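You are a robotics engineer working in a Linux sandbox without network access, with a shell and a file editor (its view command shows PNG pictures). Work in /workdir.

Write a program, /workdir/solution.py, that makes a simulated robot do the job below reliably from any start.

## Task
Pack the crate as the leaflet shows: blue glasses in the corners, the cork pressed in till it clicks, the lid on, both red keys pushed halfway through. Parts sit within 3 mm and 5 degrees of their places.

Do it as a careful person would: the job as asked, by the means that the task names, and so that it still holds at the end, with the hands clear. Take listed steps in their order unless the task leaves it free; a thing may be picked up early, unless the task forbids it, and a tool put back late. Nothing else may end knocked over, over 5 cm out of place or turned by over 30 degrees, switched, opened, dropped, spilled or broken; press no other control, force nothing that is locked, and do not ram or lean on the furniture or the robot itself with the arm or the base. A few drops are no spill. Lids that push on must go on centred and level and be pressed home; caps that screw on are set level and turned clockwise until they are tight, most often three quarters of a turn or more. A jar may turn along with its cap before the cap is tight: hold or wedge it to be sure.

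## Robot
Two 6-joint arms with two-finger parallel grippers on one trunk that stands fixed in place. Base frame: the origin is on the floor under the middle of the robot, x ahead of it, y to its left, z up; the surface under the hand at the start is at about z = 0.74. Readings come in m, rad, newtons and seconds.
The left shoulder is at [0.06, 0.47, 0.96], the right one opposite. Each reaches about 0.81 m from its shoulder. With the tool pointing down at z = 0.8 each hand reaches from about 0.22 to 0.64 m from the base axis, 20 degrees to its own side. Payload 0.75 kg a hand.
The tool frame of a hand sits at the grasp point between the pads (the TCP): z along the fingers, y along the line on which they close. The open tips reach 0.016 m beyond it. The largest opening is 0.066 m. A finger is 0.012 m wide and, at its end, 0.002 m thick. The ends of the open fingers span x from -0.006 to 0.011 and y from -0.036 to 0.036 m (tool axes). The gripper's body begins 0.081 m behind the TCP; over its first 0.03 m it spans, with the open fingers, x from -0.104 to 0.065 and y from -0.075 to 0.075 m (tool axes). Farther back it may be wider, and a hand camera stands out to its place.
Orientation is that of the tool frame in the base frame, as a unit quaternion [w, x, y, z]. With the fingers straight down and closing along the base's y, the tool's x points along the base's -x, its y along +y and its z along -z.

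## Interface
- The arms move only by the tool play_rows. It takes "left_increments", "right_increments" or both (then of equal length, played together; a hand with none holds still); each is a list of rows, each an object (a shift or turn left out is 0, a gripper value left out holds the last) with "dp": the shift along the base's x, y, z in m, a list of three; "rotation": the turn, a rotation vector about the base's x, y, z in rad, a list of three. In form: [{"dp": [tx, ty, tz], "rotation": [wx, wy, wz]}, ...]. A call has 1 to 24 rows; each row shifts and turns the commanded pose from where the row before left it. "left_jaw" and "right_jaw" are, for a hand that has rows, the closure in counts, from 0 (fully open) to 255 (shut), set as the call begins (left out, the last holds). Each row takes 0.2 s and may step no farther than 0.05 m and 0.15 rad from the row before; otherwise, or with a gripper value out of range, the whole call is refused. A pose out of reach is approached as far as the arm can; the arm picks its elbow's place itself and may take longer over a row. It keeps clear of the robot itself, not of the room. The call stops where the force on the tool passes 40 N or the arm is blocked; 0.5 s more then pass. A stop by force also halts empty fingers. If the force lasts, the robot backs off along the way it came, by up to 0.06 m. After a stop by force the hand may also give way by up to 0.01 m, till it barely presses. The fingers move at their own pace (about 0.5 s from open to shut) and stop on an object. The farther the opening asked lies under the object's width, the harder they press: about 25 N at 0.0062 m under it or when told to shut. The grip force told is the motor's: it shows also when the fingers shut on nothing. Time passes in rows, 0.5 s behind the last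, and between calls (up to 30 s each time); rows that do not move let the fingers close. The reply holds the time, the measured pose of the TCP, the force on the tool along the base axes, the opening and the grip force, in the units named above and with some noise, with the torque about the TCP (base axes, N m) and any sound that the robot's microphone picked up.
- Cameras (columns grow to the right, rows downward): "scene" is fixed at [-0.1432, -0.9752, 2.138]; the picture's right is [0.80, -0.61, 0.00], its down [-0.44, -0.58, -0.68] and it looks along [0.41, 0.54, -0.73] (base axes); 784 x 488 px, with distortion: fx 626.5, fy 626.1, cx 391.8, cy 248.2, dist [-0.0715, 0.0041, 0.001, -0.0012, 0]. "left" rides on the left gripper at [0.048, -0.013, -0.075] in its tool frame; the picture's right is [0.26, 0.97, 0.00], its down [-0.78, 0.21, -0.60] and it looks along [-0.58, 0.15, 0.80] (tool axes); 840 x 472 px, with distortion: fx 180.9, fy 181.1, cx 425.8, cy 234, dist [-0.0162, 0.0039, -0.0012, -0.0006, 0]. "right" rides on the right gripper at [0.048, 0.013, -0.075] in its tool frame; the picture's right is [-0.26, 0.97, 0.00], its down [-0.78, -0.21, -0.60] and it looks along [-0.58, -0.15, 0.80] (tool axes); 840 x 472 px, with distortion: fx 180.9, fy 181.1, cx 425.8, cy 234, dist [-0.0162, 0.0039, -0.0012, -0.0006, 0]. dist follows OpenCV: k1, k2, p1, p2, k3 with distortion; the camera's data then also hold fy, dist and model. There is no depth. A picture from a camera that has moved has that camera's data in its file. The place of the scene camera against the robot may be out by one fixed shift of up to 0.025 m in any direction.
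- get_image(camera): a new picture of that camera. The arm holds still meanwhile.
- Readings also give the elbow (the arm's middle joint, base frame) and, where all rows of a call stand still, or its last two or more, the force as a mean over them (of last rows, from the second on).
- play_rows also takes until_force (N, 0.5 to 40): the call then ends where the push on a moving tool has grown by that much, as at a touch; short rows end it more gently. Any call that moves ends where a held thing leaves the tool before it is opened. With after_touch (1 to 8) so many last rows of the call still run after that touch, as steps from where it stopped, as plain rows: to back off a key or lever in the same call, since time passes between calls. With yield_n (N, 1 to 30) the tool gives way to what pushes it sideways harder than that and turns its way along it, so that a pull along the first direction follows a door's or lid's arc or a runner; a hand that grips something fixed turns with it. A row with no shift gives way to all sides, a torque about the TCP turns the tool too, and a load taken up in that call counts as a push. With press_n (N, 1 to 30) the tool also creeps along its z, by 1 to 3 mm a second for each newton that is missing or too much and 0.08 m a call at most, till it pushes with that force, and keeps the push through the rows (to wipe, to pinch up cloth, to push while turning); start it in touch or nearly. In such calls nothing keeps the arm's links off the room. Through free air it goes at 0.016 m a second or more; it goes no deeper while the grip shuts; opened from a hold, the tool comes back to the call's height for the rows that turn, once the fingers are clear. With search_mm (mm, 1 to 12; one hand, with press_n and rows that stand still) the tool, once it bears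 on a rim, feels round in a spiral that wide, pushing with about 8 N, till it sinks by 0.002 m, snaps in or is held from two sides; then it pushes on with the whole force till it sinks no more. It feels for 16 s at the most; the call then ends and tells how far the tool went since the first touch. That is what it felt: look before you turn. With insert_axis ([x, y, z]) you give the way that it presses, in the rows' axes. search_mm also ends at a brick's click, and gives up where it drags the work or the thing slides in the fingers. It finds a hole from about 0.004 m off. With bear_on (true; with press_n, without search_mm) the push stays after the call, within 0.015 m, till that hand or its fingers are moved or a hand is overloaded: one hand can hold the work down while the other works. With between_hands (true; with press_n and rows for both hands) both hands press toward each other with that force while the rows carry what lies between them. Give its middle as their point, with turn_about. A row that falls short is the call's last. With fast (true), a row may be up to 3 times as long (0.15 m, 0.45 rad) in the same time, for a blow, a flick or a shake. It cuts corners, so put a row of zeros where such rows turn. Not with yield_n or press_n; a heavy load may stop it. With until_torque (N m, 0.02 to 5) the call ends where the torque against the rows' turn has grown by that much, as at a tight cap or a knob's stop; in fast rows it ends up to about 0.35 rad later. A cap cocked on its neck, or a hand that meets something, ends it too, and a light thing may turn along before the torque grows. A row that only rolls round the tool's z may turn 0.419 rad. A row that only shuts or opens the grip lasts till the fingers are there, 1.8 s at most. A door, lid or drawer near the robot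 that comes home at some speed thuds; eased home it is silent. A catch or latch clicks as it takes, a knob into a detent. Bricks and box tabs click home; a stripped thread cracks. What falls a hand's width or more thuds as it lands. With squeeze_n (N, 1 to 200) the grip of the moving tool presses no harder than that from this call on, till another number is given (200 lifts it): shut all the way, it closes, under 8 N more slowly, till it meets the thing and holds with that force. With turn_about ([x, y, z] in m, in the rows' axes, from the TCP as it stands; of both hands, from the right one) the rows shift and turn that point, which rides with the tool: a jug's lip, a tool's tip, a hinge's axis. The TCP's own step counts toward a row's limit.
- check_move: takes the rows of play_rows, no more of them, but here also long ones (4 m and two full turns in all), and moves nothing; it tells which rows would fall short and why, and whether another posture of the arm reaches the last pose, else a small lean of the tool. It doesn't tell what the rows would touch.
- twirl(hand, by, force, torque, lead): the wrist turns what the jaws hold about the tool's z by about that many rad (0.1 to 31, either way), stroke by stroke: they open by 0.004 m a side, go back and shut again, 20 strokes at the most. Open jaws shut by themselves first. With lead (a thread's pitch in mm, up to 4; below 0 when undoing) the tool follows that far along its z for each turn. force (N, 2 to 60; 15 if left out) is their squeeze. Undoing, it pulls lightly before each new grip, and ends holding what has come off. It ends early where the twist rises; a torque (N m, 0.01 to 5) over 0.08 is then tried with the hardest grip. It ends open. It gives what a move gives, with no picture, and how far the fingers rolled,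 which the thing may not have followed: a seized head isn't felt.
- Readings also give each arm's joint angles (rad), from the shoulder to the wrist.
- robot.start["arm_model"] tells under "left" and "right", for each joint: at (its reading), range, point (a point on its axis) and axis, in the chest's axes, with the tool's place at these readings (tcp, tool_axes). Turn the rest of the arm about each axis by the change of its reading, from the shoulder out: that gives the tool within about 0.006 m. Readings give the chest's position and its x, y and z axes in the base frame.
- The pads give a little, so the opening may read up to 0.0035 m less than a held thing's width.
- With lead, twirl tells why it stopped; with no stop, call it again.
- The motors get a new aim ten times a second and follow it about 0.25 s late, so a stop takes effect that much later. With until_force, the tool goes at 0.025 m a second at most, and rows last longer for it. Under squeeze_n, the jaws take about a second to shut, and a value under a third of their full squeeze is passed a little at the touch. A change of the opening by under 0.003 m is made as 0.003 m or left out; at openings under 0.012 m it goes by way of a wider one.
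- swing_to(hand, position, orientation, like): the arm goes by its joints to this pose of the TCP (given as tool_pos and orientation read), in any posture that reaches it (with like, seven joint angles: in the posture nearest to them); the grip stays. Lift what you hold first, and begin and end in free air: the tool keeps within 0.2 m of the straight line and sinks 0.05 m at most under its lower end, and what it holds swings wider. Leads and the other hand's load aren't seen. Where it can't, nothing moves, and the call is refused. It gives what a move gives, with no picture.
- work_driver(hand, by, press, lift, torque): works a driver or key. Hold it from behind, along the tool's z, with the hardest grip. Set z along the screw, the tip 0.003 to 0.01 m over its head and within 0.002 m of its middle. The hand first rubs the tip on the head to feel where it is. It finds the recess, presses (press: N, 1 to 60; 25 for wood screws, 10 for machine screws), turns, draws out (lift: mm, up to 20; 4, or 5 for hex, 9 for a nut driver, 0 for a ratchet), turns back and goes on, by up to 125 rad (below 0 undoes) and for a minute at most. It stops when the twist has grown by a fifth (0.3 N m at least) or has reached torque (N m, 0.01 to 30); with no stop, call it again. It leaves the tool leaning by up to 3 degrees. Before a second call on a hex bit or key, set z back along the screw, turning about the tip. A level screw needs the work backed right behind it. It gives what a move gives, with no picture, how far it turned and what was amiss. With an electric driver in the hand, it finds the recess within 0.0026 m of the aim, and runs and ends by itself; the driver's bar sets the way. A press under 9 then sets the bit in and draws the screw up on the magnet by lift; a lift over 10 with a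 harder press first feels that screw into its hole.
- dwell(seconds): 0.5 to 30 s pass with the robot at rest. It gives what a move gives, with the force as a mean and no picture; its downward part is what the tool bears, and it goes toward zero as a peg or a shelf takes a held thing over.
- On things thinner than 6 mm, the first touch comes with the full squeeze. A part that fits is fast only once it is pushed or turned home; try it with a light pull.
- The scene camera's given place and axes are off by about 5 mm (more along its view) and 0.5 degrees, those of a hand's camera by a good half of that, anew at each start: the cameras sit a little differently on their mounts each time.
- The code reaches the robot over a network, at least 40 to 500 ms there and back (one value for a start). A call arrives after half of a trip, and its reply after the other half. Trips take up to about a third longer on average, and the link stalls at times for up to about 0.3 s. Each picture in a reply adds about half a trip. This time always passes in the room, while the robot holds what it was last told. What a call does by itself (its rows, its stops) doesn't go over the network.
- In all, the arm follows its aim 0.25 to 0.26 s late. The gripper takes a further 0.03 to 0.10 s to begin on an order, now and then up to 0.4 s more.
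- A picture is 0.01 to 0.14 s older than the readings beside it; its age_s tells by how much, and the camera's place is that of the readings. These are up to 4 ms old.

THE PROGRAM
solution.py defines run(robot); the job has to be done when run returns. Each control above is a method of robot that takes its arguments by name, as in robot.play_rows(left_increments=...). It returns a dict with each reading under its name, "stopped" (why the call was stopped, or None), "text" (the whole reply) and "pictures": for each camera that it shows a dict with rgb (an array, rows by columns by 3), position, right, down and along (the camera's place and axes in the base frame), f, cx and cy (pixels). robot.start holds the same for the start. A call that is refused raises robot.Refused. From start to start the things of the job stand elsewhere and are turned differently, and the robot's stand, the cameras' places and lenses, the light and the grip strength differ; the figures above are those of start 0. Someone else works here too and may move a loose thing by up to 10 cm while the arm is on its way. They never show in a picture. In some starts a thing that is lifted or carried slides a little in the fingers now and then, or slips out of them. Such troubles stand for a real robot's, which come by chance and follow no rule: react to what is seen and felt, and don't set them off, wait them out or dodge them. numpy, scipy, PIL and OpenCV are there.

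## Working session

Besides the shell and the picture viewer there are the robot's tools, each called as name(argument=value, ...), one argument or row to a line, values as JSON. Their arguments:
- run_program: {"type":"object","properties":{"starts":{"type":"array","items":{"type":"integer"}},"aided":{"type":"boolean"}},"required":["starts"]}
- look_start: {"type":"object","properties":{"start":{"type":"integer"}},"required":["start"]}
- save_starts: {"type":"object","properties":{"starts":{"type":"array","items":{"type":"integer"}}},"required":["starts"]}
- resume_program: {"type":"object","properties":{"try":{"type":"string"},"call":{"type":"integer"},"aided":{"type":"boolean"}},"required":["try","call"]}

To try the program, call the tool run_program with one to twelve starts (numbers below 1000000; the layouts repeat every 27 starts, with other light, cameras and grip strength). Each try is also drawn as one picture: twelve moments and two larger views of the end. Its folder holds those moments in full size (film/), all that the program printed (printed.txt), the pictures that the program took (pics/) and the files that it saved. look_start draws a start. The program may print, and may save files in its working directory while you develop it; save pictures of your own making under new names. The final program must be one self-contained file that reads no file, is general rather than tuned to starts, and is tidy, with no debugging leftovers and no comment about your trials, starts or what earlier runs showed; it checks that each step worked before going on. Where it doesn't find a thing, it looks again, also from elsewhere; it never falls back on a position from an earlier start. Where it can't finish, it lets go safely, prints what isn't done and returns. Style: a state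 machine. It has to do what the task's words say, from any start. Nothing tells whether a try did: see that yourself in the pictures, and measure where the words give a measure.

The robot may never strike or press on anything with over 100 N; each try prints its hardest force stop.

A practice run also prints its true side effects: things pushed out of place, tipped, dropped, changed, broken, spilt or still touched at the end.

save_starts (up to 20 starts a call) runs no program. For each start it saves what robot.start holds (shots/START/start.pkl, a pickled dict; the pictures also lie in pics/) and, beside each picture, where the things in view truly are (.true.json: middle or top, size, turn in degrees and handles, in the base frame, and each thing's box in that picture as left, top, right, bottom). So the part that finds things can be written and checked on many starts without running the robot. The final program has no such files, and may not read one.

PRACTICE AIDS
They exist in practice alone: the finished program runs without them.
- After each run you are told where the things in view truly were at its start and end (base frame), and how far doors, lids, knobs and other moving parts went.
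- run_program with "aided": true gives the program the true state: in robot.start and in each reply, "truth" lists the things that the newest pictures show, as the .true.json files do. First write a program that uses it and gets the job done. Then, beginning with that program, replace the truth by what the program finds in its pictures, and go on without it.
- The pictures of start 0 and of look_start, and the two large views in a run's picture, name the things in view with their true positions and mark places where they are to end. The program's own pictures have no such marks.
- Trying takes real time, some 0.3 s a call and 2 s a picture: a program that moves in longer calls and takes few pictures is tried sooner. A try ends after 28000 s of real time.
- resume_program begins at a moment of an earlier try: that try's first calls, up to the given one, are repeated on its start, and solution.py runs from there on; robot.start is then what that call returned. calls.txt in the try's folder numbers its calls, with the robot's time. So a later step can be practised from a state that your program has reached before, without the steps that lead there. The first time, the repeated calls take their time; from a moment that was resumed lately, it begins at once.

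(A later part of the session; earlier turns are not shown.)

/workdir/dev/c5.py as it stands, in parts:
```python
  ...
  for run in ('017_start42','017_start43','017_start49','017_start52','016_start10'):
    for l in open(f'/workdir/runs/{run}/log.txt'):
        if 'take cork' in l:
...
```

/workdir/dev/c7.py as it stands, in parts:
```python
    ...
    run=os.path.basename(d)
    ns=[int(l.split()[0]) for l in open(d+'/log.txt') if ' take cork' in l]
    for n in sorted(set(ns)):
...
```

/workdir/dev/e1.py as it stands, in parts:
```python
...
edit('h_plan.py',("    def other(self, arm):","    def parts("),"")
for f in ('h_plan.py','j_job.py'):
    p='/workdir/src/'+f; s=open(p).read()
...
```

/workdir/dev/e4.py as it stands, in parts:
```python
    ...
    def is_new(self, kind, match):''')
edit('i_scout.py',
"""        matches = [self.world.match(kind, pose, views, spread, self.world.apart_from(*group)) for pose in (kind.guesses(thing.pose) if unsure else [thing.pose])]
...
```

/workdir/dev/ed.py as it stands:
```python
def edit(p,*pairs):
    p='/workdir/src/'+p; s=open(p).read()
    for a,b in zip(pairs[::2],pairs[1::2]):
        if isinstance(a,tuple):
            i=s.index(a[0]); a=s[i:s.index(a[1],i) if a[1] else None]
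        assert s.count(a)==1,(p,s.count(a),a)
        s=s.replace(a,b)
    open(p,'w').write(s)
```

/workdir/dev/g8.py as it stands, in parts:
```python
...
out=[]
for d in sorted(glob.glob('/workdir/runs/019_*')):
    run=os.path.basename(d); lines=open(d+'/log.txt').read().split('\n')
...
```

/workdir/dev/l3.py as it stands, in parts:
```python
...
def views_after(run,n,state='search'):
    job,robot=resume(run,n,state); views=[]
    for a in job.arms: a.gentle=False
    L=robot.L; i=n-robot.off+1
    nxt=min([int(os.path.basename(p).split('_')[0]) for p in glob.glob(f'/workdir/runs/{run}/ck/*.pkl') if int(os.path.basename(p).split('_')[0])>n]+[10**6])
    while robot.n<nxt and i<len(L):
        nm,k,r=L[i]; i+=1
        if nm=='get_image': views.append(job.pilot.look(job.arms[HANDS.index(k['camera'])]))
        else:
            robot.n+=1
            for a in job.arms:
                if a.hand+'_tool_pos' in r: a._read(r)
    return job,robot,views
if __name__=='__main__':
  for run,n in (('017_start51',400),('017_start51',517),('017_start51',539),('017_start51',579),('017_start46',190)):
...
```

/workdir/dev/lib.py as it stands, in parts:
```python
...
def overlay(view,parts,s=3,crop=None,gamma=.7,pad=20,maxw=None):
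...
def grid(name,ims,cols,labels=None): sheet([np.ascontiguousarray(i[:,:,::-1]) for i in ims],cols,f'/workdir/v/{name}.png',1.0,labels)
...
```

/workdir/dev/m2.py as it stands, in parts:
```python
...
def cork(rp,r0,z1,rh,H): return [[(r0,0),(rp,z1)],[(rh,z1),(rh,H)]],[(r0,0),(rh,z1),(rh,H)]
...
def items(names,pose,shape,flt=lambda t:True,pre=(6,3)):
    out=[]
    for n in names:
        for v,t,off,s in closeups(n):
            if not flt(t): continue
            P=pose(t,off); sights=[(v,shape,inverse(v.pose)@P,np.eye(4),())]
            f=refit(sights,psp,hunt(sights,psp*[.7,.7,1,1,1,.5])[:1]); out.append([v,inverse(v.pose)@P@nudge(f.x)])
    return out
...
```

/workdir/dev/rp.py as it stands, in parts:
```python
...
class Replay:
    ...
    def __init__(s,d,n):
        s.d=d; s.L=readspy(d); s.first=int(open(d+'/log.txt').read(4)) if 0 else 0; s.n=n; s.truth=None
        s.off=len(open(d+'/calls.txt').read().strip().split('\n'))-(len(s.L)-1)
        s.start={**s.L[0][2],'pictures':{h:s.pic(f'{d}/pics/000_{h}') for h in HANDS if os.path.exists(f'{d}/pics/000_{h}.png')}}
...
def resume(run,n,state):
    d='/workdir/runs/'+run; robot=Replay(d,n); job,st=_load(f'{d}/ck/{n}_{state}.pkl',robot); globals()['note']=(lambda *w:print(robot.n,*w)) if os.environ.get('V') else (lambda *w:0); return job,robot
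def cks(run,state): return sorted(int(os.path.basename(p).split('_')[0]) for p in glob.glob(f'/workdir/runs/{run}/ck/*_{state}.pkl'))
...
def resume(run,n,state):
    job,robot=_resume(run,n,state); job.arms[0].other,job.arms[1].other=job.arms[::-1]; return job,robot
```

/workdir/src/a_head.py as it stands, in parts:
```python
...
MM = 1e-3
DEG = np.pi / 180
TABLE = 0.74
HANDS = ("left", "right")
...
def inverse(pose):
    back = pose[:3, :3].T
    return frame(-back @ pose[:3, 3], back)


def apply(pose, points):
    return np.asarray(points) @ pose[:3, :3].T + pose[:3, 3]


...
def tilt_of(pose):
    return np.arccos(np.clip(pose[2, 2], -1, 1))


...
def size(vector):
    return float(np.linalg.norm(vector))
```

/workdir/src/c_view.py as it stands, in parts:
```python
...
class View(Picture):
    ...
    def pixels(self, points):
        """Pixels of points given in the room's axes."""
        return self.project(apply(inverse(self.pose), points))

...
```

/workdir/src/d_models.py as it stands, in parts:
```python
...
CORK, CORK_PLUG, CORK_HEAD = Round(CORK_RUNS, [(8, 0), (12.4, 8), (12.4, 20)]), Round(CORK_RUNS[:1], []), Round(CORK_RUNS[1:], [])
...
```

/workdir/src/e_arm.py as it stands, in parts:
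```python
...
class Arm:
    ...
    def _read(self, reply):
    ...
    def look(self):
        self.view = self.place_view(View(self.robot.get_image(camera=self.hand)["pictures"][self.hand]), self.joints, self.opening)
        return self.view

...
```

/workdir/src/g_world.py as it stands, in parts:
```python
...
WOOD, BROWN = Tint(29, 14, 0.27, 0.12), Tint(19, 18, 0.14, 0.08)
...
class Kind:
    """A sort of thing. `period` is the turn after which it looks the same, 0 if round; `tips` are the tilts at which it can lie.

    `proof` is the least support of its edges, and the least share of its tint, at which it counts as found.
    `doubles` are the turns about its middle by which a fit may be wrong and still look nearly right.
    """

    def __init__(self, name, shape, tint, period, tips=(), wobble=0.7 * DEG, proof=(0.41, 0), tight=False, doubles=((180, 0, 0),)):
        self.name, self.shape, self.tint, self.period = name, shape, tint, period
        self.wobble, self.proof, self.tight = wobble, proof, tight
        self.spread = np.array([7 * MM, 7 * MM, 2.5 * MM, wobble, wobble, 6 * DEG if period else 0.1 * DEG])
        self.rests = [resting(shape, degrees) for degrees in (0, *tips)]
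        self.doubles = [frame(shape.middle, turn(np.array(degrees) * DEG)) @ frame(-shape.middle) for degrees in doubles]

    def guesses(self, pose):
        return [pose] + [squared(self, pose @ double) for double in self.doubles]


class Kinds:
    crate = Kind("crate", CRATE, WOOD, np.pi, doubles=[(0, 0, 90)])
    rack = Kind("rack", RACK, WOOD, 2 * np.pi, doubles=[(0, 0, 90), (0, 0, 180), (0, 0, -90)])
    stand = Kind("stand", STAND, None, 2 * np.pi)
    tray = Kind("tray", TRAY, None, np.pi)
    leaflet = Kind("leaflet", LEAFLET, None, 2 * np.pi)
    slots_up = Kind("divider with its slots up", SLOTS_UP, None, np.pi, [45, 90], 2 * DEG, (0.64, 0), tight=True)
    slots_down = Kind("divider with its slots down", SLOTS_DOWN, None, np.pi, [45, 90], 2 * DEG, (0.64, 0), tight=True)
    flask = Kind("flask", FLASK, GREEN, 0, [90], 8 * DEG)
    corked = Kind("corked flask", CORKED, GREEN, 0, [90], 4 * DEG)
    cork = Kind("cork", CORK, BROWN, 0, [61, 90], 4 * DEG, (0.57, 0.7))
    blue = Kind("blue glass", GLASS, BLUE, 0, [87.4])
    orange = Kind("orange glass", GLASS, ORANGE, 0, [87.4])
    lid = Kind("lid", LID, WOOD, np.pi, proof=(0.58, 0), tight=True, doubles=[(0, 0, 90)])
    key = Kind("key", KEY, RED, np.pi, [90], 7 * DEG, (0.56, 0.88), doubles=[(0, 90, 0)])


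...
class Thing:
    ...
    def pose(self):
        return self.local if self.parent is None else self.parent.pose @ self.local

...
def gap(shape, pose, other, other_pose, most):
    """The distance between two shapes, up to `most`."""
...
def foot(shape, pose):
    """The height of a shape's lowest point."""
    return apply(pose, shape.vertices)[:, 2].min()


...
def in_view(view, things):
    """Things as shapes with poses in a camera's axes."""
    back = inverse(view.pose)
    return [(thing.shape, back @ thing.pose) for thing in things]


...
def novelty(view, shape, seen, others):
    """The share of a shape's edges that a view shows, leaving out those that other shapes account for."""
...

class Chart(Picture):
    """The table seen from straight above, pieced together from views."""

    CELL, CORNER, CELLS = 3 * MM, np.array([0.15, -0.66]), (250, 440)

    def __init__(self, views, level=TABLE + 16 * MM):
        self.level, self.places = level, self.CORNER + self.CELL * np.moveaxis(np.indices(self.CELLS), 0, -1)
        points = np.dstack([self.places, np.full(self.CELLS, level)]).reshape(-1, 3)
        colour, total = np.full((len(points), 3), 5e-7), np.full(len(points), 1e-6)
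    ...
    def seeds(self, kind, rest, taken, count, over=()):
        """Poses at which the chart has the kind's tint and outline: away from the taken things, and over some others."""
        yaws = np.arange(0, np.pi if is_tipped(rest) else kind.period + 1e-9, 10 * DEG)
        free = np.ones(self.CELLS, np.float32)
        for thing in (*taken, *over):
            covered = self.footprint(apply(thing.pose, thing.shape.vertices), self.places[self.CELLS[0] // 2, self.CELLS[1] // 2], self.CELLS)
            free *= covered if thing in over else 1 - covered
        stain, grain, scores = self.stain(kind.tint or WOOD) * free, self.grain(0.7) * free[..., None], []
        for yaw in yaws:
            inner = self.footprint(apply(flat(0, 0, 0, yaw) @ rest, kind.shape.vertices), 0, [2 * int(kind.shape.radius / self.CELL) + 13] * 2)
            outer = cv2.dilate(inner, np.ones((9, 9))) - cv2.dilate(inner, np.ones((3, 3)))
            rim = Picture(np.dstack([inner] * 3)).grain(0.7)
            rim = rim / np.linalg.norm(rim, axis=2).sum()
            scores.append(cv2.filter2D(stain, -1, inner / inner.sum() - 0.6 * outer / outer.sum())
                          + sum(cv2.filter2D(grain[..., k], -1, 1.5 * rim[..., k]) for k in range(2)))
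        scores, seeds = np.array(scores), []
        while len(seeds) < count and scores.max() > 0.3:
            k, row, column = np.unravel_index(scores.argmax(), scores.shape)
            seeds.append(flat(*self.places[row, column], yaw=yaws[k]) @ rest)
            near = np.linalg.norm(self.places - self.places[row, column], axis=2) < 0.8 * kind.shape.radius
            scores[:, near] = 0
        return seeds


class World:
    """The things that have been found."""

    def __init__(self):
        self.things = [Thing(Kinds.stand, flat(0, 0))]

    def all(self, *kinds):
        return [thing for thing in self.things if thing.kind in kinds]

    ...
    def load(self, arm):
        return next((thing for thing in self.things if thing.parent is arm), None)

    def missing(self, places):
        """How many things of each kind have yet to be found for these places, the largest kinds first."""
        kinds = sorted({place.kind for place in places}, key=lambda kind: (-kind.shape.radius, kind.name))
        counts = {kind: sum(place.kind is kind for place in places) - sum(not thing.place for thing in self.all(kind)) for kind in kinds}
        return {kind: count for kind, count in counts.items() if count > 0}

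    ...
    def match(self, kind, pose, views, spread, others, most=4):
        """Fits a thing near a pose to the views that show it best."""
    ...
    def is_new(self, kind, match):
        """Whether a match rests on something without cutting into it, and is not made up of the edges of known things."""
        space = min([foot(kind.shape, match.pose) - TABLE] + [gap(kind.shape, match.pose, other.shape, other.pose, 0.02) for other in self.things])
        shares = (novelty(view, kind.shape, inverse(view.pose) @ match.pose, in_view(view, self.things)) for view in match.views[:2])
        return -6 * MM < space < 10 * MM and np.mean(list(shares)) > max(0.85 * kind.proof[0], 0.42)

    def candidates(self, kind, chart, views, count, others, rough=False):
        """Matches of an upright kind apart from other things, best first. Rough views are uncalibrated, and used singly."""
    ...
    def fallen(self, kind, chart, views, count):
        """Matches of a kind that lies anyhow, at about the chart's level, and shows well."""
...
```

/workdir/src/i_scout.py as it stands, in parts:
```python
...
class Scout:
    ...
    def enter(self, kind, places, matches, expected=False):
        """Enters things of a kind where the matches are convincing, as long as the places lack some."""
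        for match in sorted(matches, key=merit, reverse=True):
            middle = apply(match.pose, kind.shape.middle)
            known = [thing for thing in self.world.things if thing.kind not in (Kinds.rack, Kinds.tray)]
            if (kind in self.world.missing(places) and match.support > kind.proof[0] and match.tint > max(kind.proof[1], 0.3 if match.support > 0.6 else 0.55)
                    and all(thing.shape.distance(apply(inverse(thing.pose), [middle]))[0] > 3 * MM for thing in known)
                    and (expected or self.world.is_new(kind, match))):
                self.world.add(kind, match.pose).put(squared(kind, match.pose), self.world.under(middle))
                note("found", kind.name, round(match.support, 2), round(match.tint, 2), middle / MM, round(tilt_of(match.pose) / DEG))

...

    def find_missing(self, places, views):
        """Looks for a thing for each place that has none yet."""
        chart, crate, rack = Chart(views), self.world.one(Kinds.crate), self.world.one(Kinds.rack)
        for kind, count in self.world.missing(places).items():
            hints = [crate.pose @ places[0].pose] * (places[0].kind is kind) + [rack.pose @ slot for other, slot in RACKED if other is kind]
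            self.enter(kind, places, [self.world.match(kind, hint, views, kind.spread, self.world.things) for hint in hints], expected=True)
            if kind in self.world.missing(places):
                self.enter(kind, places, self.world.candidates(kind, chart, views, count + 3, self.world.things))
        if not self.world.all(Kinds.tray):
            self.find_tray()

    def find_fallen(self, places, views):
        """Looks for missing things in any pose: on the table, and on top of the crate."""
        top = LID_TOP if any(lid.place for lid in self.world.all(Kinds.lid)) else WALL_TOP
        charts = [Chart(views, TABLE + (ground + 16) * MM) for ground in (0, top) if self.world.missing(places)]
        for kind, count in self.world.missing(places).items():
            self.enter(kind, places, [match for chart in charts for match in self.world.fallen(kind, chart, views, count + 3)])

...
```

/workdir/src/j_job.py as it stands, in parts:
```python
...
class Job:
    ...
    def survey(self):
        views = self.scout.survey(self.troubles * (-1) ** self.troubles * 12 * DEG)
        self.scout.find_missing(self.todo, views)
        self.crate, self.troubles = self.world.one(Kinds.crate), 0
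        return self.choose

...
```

```bash
cd /workdir/dev; cat > q2.py <<'EOF'
from l3 import *
import l3,rp
run,kind,P=sys.argv[1],getattr(Kinds,sys.argv[2]),np.array(eval(sys.argv[3]))*MM; ims=[];labs=[]
for n in cks(run,'search')[int(sys.argv[4]):int(sys.argv[5])]:
    job,robot,views=views_after(run,n); w=job.world; chart=Chart(views)
    ms=w.candidates(kind,chart,views,4,w.things)
    near=lambda m:size(apply(m.pose,kind.shape.middle)-P)<.03
    print(n,len(views),'cand',[(round(m.support,2),round(m.tint,2),m.count,w.is_new(kind,m),near(m)) for m in ms if near(m)],len(ms))
    ms=w.fallen(kind,chart,views,4); print('   fallen',[(round(m.support,2),round(m.tint,2),m.count,w.is_new(kind,m)) for m in ms if near(m)],len(ms))
    vs=sorted(views,key=lambda v:size(v.pose[:3,3]-P))[:3]
    c=((P[:2]-chart.CORNER)/chart.CELL).astype(int)
    cc=(np.pad(chart.colour,((25,25),(25,25),(0,0)))[c[0]:c[0]+50,c[1]:c[1]+50].clip(0,1)**.7*255).astype(np.uint8); ims.append(cv2.resize(cc,(250,250))); labs.append(str(n))
    for v in vs:
        x,y=v.pixels(P[None])[0].astype(int); im=np.pad(v.colour,((400,400),(400,400),(0,0)))[max(y+365,0):y+435,max(x+365,0):x+435]
        ims.append(cv2.resize((im.clip(0,1)**.7*255).astype(np.uint8),(250,250),interpolation=cv2.INTER_CUBIC) if im.size else np.zeros((250,250,3),np.uint8)); labs.append('%.0f'%(size(v.pose[:3,3]-P)/MM))
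grid(sys.argv[6],ims,4,labs)
EOF
python q2.py 019_start66 cork 459.8,407.8,758.8 1 4 a > /tmp/o0 & python q2.py 019_start64 key 649.7,360.7,745.4 -5 -2 b > /tmp/o1; wait; cat /tmp/o0 /tmp/o1 | sed 's/np.float64//g; s/np.//g' | cut -c1-260
```

```text
288 8 cand [] 4
   fallen [] 4
311 8 cand [] 4
   fallen [] 6
331 8 cand [] 4
   fallen [] 5
868 8 cand [((0.7), (0.77), 116, True_, True), ((0.57), (0.72), 117, True_, True)] 8
   fallen [((0.7), (0.77), 116, True_), ((0.57), (0.72), 117, True_), ((0.58), (0.72), 116, True_)] 3
891 8 cand [((0.73), (0.75), 114, True_, True), ((0.61), (0.7), 115, True_, True)] 8
   fallen [((0.73), (0.75), 114, True_), ((0.61), (0.7), 115, True_), ((0.61), (0.7), 115, True_)] 3
911 8 cand [((0.77), (0.82), 75, True_, True), ((0.76), (0.8), 75, True_, True)] 8
   fallen [] 0
```

View /workdir/v/a.png

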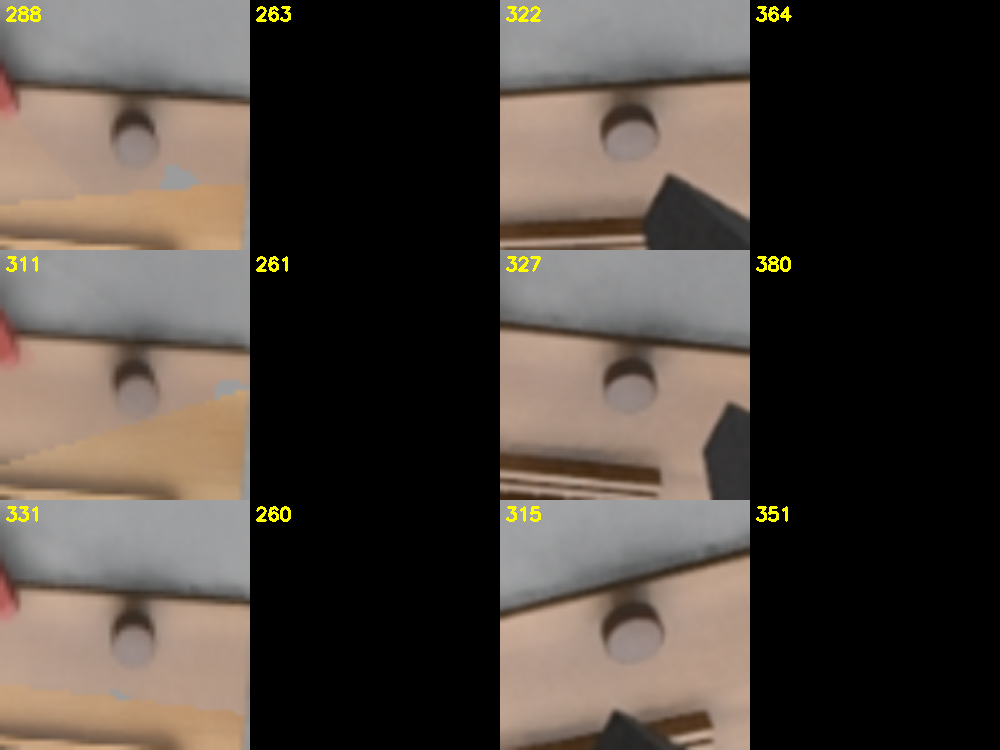

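View /workdir/v/b.png

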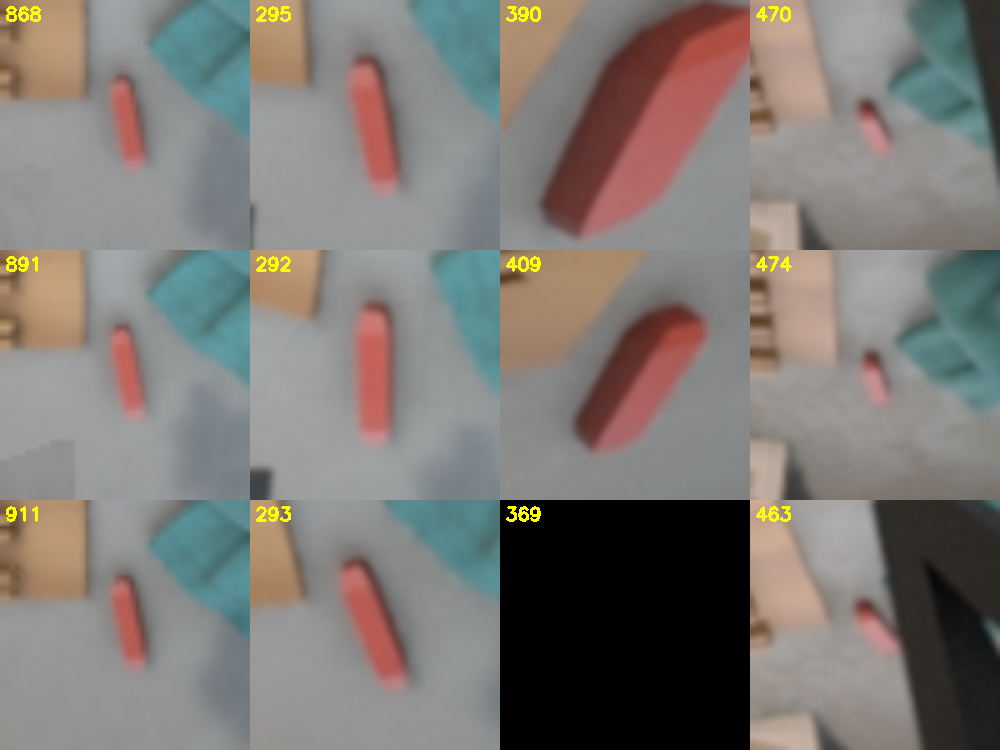

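```bash
cd /workdir/dev; cat > q3.py <<'EOF'
from l3 import *
# survey views of every run + the searches of 66: rank of the true cork among the seeds
src=open('/workdir/src/g_world.py').read(); src=src[src.index('class Chart'):src.index('class World')]
def variant(a,b):
    g=dict(globals()); assert a in src; exec(src.replace(a,b).replace('scores.max() > 0.3','scores.max() > 0.05'),g); return g['Chart'].seeds
A="cv2.filter2D(stain, -1, inner / inner.sum() - 0.6 * outer / outer.sum())"
V={'now':variant(A,A),'o.3':variant(A,A.replace('0.6','0.3')),'edge+.3':variant(A,"0.3*cv2.filter2D(stain, -1, inner / inner.sum())"),'half':variant(A,"0.5*"+A.replace('0.6','0.4'))}
cases=[('019_start66',n,(459.8,407.8)) for n in cks('019_start66','search')[:6]]
for d in sorted(glob.glob('/workdir/runs/019_*')):
    run=os.path.basename(d)
    if run[-2:] in('66',): continue
    l=[l for l in open(d+'/log.txt') if ' take cork' in l][0]; P=np.array(l[l.index('[')+1:l.index(']')].split(),float)[:2]
    cases.append((run,None,P))
for run,n,P in cases[int(sys.argv[1])::2]:
    if n is None:
        n=cks(run,'choose')[0]; job,robot=resume(run,n,'choose'); robot.n=0; L=robot.L; views=[]
        for a in job.arms: a._read(L[0][2])
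        for nm,k,r in L[1:n+1]:
            if nm=='get_image': views.append(job.pilot.look(job.arms[HANDS.index(k['camera'])]))
            else:
                robot.n+=1
                for a in job.arms:
                    if a.hand+'_tool_pos' in r: a._read(r)
        job.world.things=[t for t in job.world.things if t.kind is not Kinds.cork]
    else: job,robot,views=views_after(run,n)
    w=job.world; chart=Chart(views); taken=[t for t in w.things if t.kind not in (Kinds.rack,Kinds.tray)]
    out=[]
    for k,f in V.items():
        s=f(chart,Kinds.cork,Kinds.cork.rests[0],taken,30); r=[i for i,p in enumerate(s) if size(p[:2,3]/MM-P)<14]; out.append(f'{k}:{r[0] if r else "-"}')
    print(run,n,*out,flush=True)
EOF
python q3.py 0 > /tmp/o0 & python q3.py 1 > /tmp/o1; wait; cat /tmp/o0 /tmp/o1 | sort
```

```text
019_start54 39 now:0 o.3:0 edge+.3:0 half:0
019_start55 38 now:0 o.3:0 edge+.3:0 half:0
019_start56 38 now:0 o.3:0 edge+.3:0 half:0
019_start64 39 now:0 o.3:0 edge+.3:0 half:0
019_start66 288 now:11 o.3:4 edge+.3:0 half:2
019_start66 311 now:11 o.3:3 edge+.3:1 half:2
019_start66 331 now:10 o.3:3 edge+.3:1 half:1
019_start66 351 now:10 o.3:2 edge+.3:0 half:0
019_start66 372 now:23 o.3:4 edge+.3:0 half:3
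019_start66 65 now:- o.3:12 edge+.3:2 half:5
019_start67 39 now:0 o.3:0 edge+.3:0 half:0
019_start71 39 now:0 o.3:0 edge+.3:0 half:0
019_start78 39 now:0 o.3:0 edge+.3:0 half:0
019_start84 39 now:0 o.3:0 edge+.3:0 half:0
019_start87 40 now:0 o.3:0 edge+.3:0 half:0
019_start88 39 now:0 o.3:1 edge+.3:4 half:2
```

```bash
cd /workdir/dev; cat s5.py; cat > e5.py <<'EOF'
from ed import edit
edit('g_world.py',
"    `proof` is the least support of its edges, and the least share of its tint, at which it counts as found.\n",
"    `proof` is the least support of its edges at which it counts as found, and the share of its tint that it then needs.\n",
"proof=(0.41, 0), tight=False, doubles=((180, 0, 0),)):","proof=(0.41, 0.55), tight=False, doubles=((180, 0, 0),)):",
"proof=(0.58, 0), tight=True","proof=(0.58, 0.4), tight=True",
"""    def guesses(self, pose):""","""    def proven(self, match):
        return match.support > self.proof[0] and match.tint > max(self.proof[1] - 1.3 * (match.support - self.proof[0]), 0.3)

    def guesses(self, pose):""",
"        for yaw in yaws:\n            inner = self.footprint","        vivid = 0.4 if kind.tint is BROWN else 1\n        for yaw in yaws:\n            inner = self.footprint",
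"cv2.filter2D(stain, -1, inner / inner.sum() - 0.6 * outer / outer.sum())","cv2.filter2D(stain, -1, vivid * (inner / inner.sum() - 0.6 * vivid * outer / outer.sum()))",
"scores.max() > 0.3:","scores.max() > 0.3 * vivid:")
edit('i_scout.py',
"""            if (kind in self.world.missing(places) and match.support > kind.proof[0] and match.tint > max(kind.proof[1], 0.3 if match.support > 0.6 else 0.55)
""","""            if (kind in self.world.missing(places) and kind.proven(match)
""",
'''    def find_missing(self, places, views):
        """Looks for a thing for each place that has none yet."""''','''    def find_missing(self, places, views, spare=3):
        """Looks for a thing for each place that has none yet, at `spare` more spots than there are things missing."""''',
"self.world.candidates(kind, chart, views, count + 3, self.world.things)","self.world.candidates(kind, chart, views, count + spare, self.world.things)",
"def find_fallen(self, places, views):","def find_fallen(self, places, views, spare=3):",
"self.world.fallen(kind, chart, views, count + 3)","self.world.fallen(kind, chart, views, count + spare)")
edit('j_job.py',
"""            self.scout.find_missing(self.todo, views)
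            self.scout.find_fallen(self.todo, views)""","""            self.scout.find_missing(self.todo, views, 3 + 2 * self.troubles)
            self.scout.find_fallen(self.todo, views, 2 + self.troubles)""")
EOF
python e5.py
```

```text
from l3 import *
runs=sorted(os.path.basename(d) for d in glob.glob('/workdir/runs/01[78]_*') if os.path.exists(d+'/calls.txt'))
for run in runs[int(sys.argv[1])::2]:
    robot=Replay('/workdir/runs/'+run,0); job=Job(robot); t0=time.time()
    try:
        job.wake()
        try: views=job.scout.survey(0)
        except Trouble: views=job.scout.survey(-12*DEG)
    except BaseException as e: print(run,'skip',repr(e)); continue
    W=job.world; rej=[]; f=W.is_new
    def g(kind,m):
        r=f(kind,m)
        if not r: rej.append('%s %.2f/%.2f %s'%(kind.name,m.support,m.tint,m.pose[:3,3]/MM))
        return r
    W.is_new=g; t1=time.time()
    job.scout.find_missing(job.todo,views); m1={k.name:c for k,c in W.missing(job.todo).items()}; t2=time.time(); n=len(W.things)
    job.scout.find_fallen(job.todo,views)
    print(run,'%.0f %.0f %.0f'%(t1-t0,t2-t1,time.time()-t2),m1,'fallen',[(t.kind.name,t.middle/MM,round(tilt_of(t.pose)/DEG)) for t in W.things[n:]],'rej',rej[:3],flush=True)
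```

```bash
cd /workdir/dev; cat > s6.py <<'EOF'
from l3 import *
def survey_views(run):
    n=cks(run,'choose')[0]; job,robot=resume(run,n,'choose'); robot.n=0; L=robot.L; views=[]; truth={}
    for a in job.arms: a._read(L[0][2])
    for nm,k,r in L[1:n+1]:
        if nm=='get_image': views.append(job.pilot.look(job.arms[HANDS.index(k['camera'])]))
        else:
            robot.n+=1
            for a in job.arms:
                if a.hand+'_tool_pos' in r: a._read(r)
    return job,views
if __name__=='__main__':
  runs=sorted(os.path.basename(d) for d in glob.glob('/workdir/runs/'+sys.argv[2]) if os.path.exists(d+'/calls.txt'))
  for run in runs[int(sys.argv[1])::2]:
    try: job,views=survey_views(run)
    except Exception as e: print(run,'skip',repr(e)); continue
    W=job.world; old=list(W.things); small=(Kinds.cork,Kinds.key,Kinds.flask,Kinds.blue,Kinds.orange,Kinds.lid,Kinds.tray)
    W.things=[t for t in old if t.kind not in small]; t0=time.time()
    job.scout.find_missing(job.todo,views); t1=time.time()
    d=lambda t:'%s%s t%d'%(t.kind.name,(t.middle/MM).round().astype(int),tilt_of(t.pose)/DEG)
    diff=lambda A,B:[d(t) for t in A if not any(o.kind is t.kind and size(o.middle-t.middle)<.01 for o in B)]
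    print(run,'%.0fs'%(t1-t0),'lost',diff(old,W.things),'new',diff(W.things,old),'missing',{k.name:c for k,c in W.missing(job.todo).items()},flush=True)
    more=job.todo+[job.todo[i] for i in (4,5,6,10,15)]; n=len(W.things)
    job.scout.find_missing(more,views,11); m=len(W.things); t2=time.time(); job.scout.find_fallen(more,views,6)
    print('      extra',[d(t) for t in W.things[n:m]],'fallen',[d(t) for t in W.things[m:]],'%.0f %.0fs'%(t2-t1,time.time()-t2),flush=True)
EOF
python s6.py 0 '019_*' > /tmp/o0 & python s6.py 1 '019_*' > /tmp/o1; wait; cat /tmp/o0 /tmp/o1 | cut -c1-220
```

```text
Still running in the background as job /tmp/bash_jobs.1000/b8817123a9d8 (pid 8680).
```

```bash
cat /tmp/o0 /tmp/o1 | cut -c1-220
```

```text
019_start54 13s lost [] new [] missing {'orange glass': 1, 'cork': 1}
      extra [] fallen ['orange glass[ 461 -258  776] t0', 'cork[ 790 -186  755] t22', 'cork[314 409 750] t20'] 17 112s
019_start56 11s lost [] new [] missing {}
      extra [] fallen [] 16 97s
019_start66 11s lost [] new [] missing {'cork': 1}
      extra ['cork[455 409 758] t2'] fallen ['cork[ 788 -137  755] t28'] 16 118s
019_start71 11s lost [] new [] missing {}
      extra [] fallen [] 15 98s
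019_start84 11s lost [] new [] missing {}
      extra [] fallen [] 16 94s
019_start88 10s lost [] new [] missing {'orange glass': 2, 'cork': 1}
      extra ['orange glass[ 482 -423  788] t0'] fallen ['orange glass[ 478 -356  778] t0', 'cork[418 277 753] t93'] 15 101s
019_start55 12s lost [] new [] missing {}
      extra [] fallen ['cork[ 742 -162  755] t29'] 18 100s
019_start64 11s lost [] new ['key[650 360 748] t0'] missing {'orange glass': 1}
      extra ['orange glass[ 522 -299  778] t0'] fallen [] 17 95s
019_start67 10s lost [] new [] missing {'key': 1}
      extra ['key[666  79 749] t2'] fallen [] 16 109s
019_start78 13s lost [] new [] missing {}
      extra [] fallen ['cork[ 794 -237  764] t41'] 18 105s
019_start87 11s lost [] new [] missing {'orange glass': 1}
      extra ['orange glass[ 527 -312  778] t0'] fallen [] 18 93s
```

```bash
cd /workdir/dev; cat > q4.py <<'EOF'
from s6 import *
ims=[];labs=[]; out=[]
for s in sys.argv[2:]:
    run='019_start'+s; job,views=survey_views(run); W=job.world; W.things=[t for t in W.things if t.kind is not Kinds.cork]; K=Kinds.cork; chart=Chart(views)
    for tag,ms in (('c',W.candidates(K,chart,views,6,W.things)),('f',W.fallen(K,chart,views,6))):
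        seen=[]
        for m in sorted(ms,key=merit,reverse=True):
            p=apply(m.pose,CORK.middle)
            if any(size(p-q)<.015 for q in seen) or m.support<.5: continue
            seen.append(p); v=m.views[0]; sn=inverse(v.pose)@m.pose
            nov=[novelty(x,CORK,inverse(x.pose)@m.pose,in_view(x,W.things)) for x in m.views]
            space=min([foot(CORK,m.pose)-TABLE]+[gap(CORK,m.pose,o.shape,o.pose,.02) for o in W.things])
            print(s,tag,(p/MM).round(),'t%d'%(tilt_of(m.pose)/DEG),'sup %.2f tint %.2f n %d'%(m.support,m.tint,m.count),'nov',np.round(nov,2)*100,'space %.1f'%(space/MM),K.proven(m) and W.is_new(K,m))
            if K.proven(m) or m.support>.55:
                ims.append(overlay(v,[(CORK,sn)],maxw=200,pad=14)); labs.append('%s %s %d'%(s,tag,p[0]/MM))
grid(sys.argv[1],ims,7,labs)
EOF
python q4.py a 54 66 67 > /tmp/o0 & python q4.py b 55 78 88 > /tmp/o1; wait; cat /tmp/o0 /tmp/o1 | cut -c1-220
```

```text
54 c [315. 408. 751.] t4 sup 0.57 tint 0.90 n 201 nov [84. 76. 32. 54.] space 0.1 False
54 f [314. 409. 750.] t20 sup 0.58 tint 0.90 n 193 nov [79. 68. 54. 65.] space -2.4 True
66 c [455. 409. 758.] t2 sup 0.73 tint 0.99 n 184 nov [74. 82. 78. 65.] space -0.3 True
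66 c [863.  47. 750.] t1 sup 0.63 tint 0.01 n 23 nov [72.] space -0.3 False
66 f [ 810. -134.  751.] t28 sup 0.68 tint 1.00 n 161 nov [37. 28. 20. 38.] space -3.5 False
66 f [414. 312. 758.] t123 sup 0.55 tint 0.83 n 174 nov [16. 32.  7. 31.] space -5.5 False
67 c [430. 300. 749.] t2 sup 0.69 tint 0.98 n 196 nov [74. 82. 74. 64.] space -1.3 True
67 c [664.  94. 748.] t2 sup 0.54 tint 0.49 n 153 nov [62. 58. 74. 38.] space -2.7 False
67 c [ 524. -183.  750.] t0 sup 0.71 tint 0.00 n 13 nov [52.  0.] space -13.9 False
67 f [430. 300. 749.] t2 sup 0.69 tint 0.98 n 194 nov [76. 82. 75. 67.] space -1.3 True
67 f [ 811. -249.  752.] t26 sup 0.57 tint 0.97 n 195 nov [44. 42. 25. 26.] space -3.5 False
55 c [521. 441. 750.] t2 sup 0.74 tint 0.98 n 191 nov [85. 77. 76. 65.] space -0.8 True
55 f [521. 441. 750.] t2 sup 0.73 tint 0.98 n 190 nov [85. 77. 76. 60.] space -0.8 True
55 f [ 742. -162.  755.] t29 sup 0.58 tint 0.97 n 212 nov [46. 70. 74. 67.] space -3.7 True
55 f [ 764. -169.  755.] t41 sup 0.57 tint 0.90 n 206 nov [51. 27. 30. 52.] space -3.8 False
78 c [406. 272. 749.] t1 sup 0.71 tint 0.99 n 195 nov [81. 81. 70. 76.] space -1.1 True
78 f [406. 272. 749.] t1 sup 0.71 tint 0.99 n 194 nov [82. 81. 72. 73.] space -1.1 True
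78 f [ 812. -243.  753.] t78 sup 0.51 tint 1.00 n 204 nov [49. 44. 69. 44.] space -3.7 False
88 c [416. 278. 749.] t9 sup 0.54 tint 0.92 n 189 nov [50. 53. 61. 55.] space -2.1 False
88 f [418. 277. 753.] t93 sup 0.69 tint 0.98 n 225 nov [74. 70. 70. 67.] space 0.3 True
```

View /workdir/v/a.png

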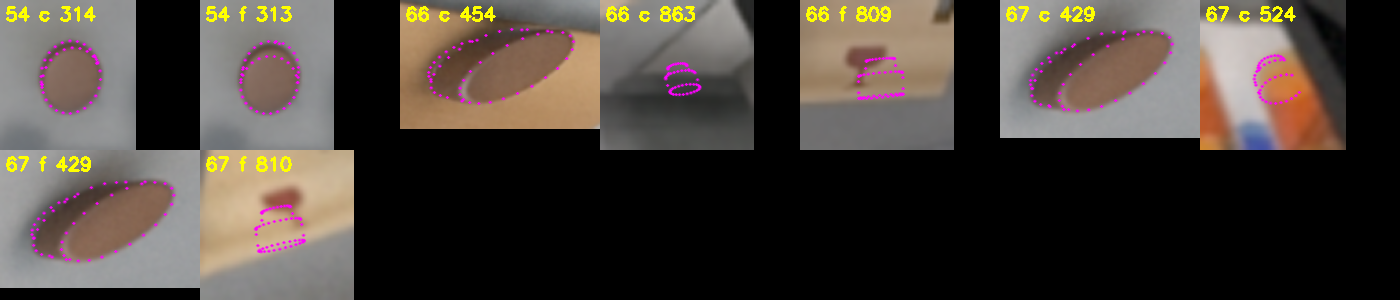

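```bash
cd /workdir/dev; cat > q5.py <<'EOF'
from s6 import *
import re
runs=sorted(os.path.basename(d) for d in glob.glob('/workdir/runs/01[79]_*') if os.path.exists(d+'/calls.txt')); out=[]
for run in runs[int(sys.argv[1])::2]:
    try: job,views=survey_views(run)
    except Exception as e: print(run,'skip',repr(e)); continue
    W=job.world; chart=Chart(views); txt=open(f'/workdir/runs/{run}/log.txt').read(); old=list(W.things)
    for K in (Kinds.lid,Kinds.flask,Kinds.blue,Kinds.orange,Kinds.key,Kinds.cork):
        real=[np.array(x.split(),float)*MM for x in re.findall(r'take %s \w+ [\d.]+ \[([^\]]*)\]'%K.name,txt)]+[t.middle for t in old if t.kind is K]
        W.things=[t for t in old if t.kind is not K]; n=sum(p.kind is K for p in job.todo)
        sets=[('c',W.candidates(K,chart,views,n+(3 if K is Kinds.lid else 7),W.things))]
        if K in(Kinds.key,Kinds.cork): sets.append(('f',W.fallen(K,chart,views,n+3)))
        for tag,ms in sets:
            seen=[]
            for m in sorted(ms,key=merit,reverse=True):
                p=apply(m.pose,K.shape.middle)
                if any(size(p-q)<.015 for q in seen) or m.support<.36 or m.tint<.3: continue
                seen.append(p)
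                W.things=[t for t in old if not(t.kind is K and size(t.middle-p)<.02)]
                nov=[novelty(x,K.shape,inverse(x.pose)@m.pose,in_view(x,W.things)) for x in m.views]
                space=min([foot(K.shape,m.pose)-TABLE]+[gap(K.shape,m.pose,o.shape,o.pose,.02) for o in W.things])
                out.append((run,K.name,tag,p,tilt_of(m.pose)/DEG,m.support,m.tint,m.count,nov,space,min([size(p-q) for q in real]+[1])))
    print(run,len(out),flush=True)
pickle.dump(out,open(f'/tmp/q5_{sys.argv[1]}.pkl','wb'))
EOF
python q5.py 0 > /tmp/o0 2>&1 & python q5.py 1 > /tmp/o1 2>&1; wait; tail -qn2 /tmp/o0 /tmp/o1
```

```text
019_start78 208
019_start87 229
019_start84 206
019_start88 231
```

```bash
cd /workdir/dev; cat > q6.py <<'EOF'
import pickle,numpy as np
np.set_printoptions(precision=2,suppress=True,linewidth=200)
D=sum((pickle.load(open(f'/tmp/q5_{k}.pkl','rb')) for k in (0,1)),[])
for K in ('lid','flask','blue glass','orange glass','key','cork'):
    R=[d for d in D if d[1]==K and d[10]<.018]; P=[d for d in D if d[1]==K and d[10]>=.018 and -.006<d[9]<.01]
    ev=lambda d:np.mean(d[8][:2])
    print('==',K,len(R),'real: sup',np.percentile([d[5] for d in R],[0,5,25,50]),'ev',np.percentile([ev(d) for d in R],[0,5,25,50]),'tint',np.percentile([d[6] for d in R],[0,5,25]),'space',np.percentile([d[9]*1e3 for d in R],[0,5,95,100]))
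    f=lambda d:'   %s %s %s t%d sup %.2f ev %.2f %s tint %.2f n %d space %.1f'%(d[0][-2:],d[2],(d[3]*1e3).round().astype(int),d[4],d[5],ev(d),(np.array(d[8])*100).astype(int),d[6],d[7],d[9]*1e3)
    for d in sorted(R,key=ev)[:3]: print('  R',f(d))
    for d in sorted(P,key=ev)[::-1][:9 if K in('key','cork') else 5]: print('  P',f(d))
EOF
python q6.py
```

```text
== lid 18 real: sup [0.66 0.71 0.77 0.78] ev [0.73 0.74 0.78 0.79] tint [0.91 0.93 0.97] space [-4.75 -3.79 -0.81 -0.75]
  R    54 c [ 732 -228  755] t1 sup 0.66 ev 0.73 [74 71 78 57] tint 0.99 n 475 space -4.8
  R    88 c [ 706 -339  756] t0 sup 0.72 ev 0.75 [74 74 77 81] tint 1.00 n 512 space -0.8
  R    42 c [ 707 -255  756] t0 sup 0.77 ev 0.77 [76 77 80 83] tint 0.93 n 515 space -1.5
  P    42 c [542 309 754] t0 sup 0.62 ev 0.40 [43 37 35 35] tint 1.00 n 214 space -3.9
  P    56 c [ 688 -214  754] t1 sup 0.36 ev 0.25 [17 32 24 14] tint 0.80 n 419 space -5.9
  P    87 c [598 247 759] t0 sup 0.38 ev 0.23 [29 16 13 21] tint 0.87 n 332 space -3.2
  P    71 c [ 740 -275  757] t0 sup 0.43 ev 0.19 [17 20 17 25] tint 0.71 n 511 space -3.8
  P    71 c [ 694 -263  757] t1 sup 0.39 ev 0.18 [20 14 20 33] tint 0.90 n 463 space -3.2
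== flask 18 real: sup [0.48 0.51 0.56 0.6 ] ev [0.54 0.56 0.6  0.65] tint [0.65 0.67 0.83] space [-2.49  0.03  1.9   2.  ]
  R    64 c [470 290 778] t1 sup 0.48 ev 0.54 [53 53 64 51] tint 0.82 n 306 space 1.1
  R    88 c [520 341 775] t13 sup 0.57 ev 0.57 [50 63 71 67] tint 0.89 n 308 space 1.9
  R    71 c [268 324 771] t1 sup 0.60 ev 0.58 [60 55 69 79] tint 0.92 n 311 space 1.4
== blue glass 73 real: sup [0.38 0.48 0.54 0.59] ev [0.5  0.58 0.65 0.7 ] tint [0.69 0.83 0.88] space [-2.   -1.98  0.46  0.88]
  R    66 c [554 -89 779] t1 sup 0.38 ev 0.50 [52 47 29 37] tint 0.69 n 314 space -0.9
  R    42 c [ 541 -345  779] t1 sup 0.56 ev 0.55 [73 37 58 71] tint 0.90 n 354 space -0.5
  R    87 c [ 593 -246  777] t0 sup 0.53 ev 0.58 [56 59 64 74] tint 0.96 n 348 space -1.9
  P    67 c [ 611 -273  778] t1 sup 0.37 ev 0.31 [32 28 16 22] tint 0.66 n 296 space -4.8
== orange glass 72 real: sup [0.38 0.41 0.5  0.54] ev [0.46 0.52 0.61 0.67] tint [0.68 0.77 0.86] space [-2.   -1.99  1.52  8.72]
  R    88 c [ 482 -424  788] t0 sup 0.40 ev 0.46 [34 58 61 51] tint 0.77 n 381 space 8.7
  R    54 c [ 462 -258  777] t1 sup 0.39 ev 0.47 [48 44 55 53] tint 0.96 n 335 space -2.0
  R    88 c [ 473 -291  777] t0 sup 0.43 ev 0.49 [55 41 56 57] tint 0.97 n 334 space -1.8
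== key 66 real: sup [0.6  0.67 0.7  0.73] ev [0.64 0.69 0.73 0.76] tint [0.77 0.79 0.93] space [-3.85 -2.14  1.24  2.04]
  R    67 c [666  79 749] t2 sup 0.72 ev 0.64 [62 64 72 70] tint 0.80 n 91 space 0.5
  R    64 c [592  73 745] t88 sup 0.72 ev 0.68 [72 64 74 78] tint 0.79 n 129 space -1.4
  R    64 f [592  73 745] t87 sup 0.73 ev 0.68 [72 64 74 75] tint 0.79 n 129 space -1.6
  P    43 c [ 523 -430  747] t3 sup 0.58 ev 0.73 [66 79 45] tint 0.43 n 50 space -2.1
  P    45 c [ 508 -489  756] t20 sup 0.59 ev 0.66 [56 76 56] tint 0.52 n 70 space 1.9
  P    87 c [ 588 -543  751] t85 sup 0.53 ev 0.64 [50 77 64] tint 0.59 n 55 space 2.8
  P    71 c [ 431 -426  750] t16 sup 0.57 ev 0.64 [64 63 56 62] tint 0.31 n 82 space -0.2
  P    71 c [ 514 -485  750] t14 sup 0.52 ev 0.63 [62 63 65] tint 0.56 n 53 space -1.7
  P    55 c [ 526 -492  748] t16 sup 0.53 ev 0.62 [48 76 73 61] tint 0.58 n 75 space -4.4
  P    49 c [ 516 -492  747] t110 sup 0.62 ev 0.62 [62 62 69 80] tint 0.51 n 59 space -1.5
  P    84 c [ 438 -426  751] t91 sup 0.53 ev 0.62 [61 62 53 56] tint 0.35 n 89 space 2.8
  P    66 c [ 555 -511  755] t17 sup 0.55 ev 0.62 [51 72 75 69] tint 0.33 n 105 space 4.3
== cork 35 real: sup [0.54 0.57 0.68 0.71] ev [0.51 0.71 0.74 0.77] tint [0.9  0.91 0.95] space [-2.6  -2.53 -0.12  0.34]
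  R    88 c [416 278 749] t9 sup 0.54 ev 0.51 [50 52 60 54] tint 0.92 n 189 space -2.1
  R    45 f [438 326 756] t0 sup 0.77 ev 0.70 [77 63 84 80] tint 1.00 n 168 space -1.8
  R    45 c [438 326 756] t0 sup 0.77 ev 0.71 [79 62 82 80] tint 1.00 n 169 space -1.8
  P    51 f [ 788 -239  766] t36 sup 0.64 ev 0.73 [74 70 26 47] tint 0.97 n 240 space 6.7
  P    51 f [ 809 -247  752] t54 sup 0.59 ev 0.67 [66 66 43 60] tint 0.98 n 125 space -3.7
  P    46 c [ 561 -510  755] t7 sup 0.53 ev 0.60 [47 73 69 68] tint 0.36 n 170 space 3.9
  P    67 c [664  94 748] t2 sup 0.54 ev 0.60 [61 58 73 37] tint 0.49 n 153 space -2.7
  P    45 c [ 534 -508  746] t6 sup 0.56 ev 0.59 [37 80 69 75] tint 0.66 n 134 space -5.1
  P    84 c [ 445 -541  752] t2 sup 0.38 ev 0.58 [47 69 51 40] tint 0.45 n 169 space 1.8
  P    67 c [ 459 -583  746] t9 sup 0.52 ev 0.58 [61 54 64] tint 0.33 n 162 space -4.8
  P    49 f [ 774 -172  763] t33 sup 0.59 ev 0.58 [55 59 61 55] tint 1.00 n 239 space 3.7
  P    45 f [ 761 -200  762] t34 sup 0.60 ev 0.57 [57 57 74 75] tint 0.99 n 230 space 3.1
```

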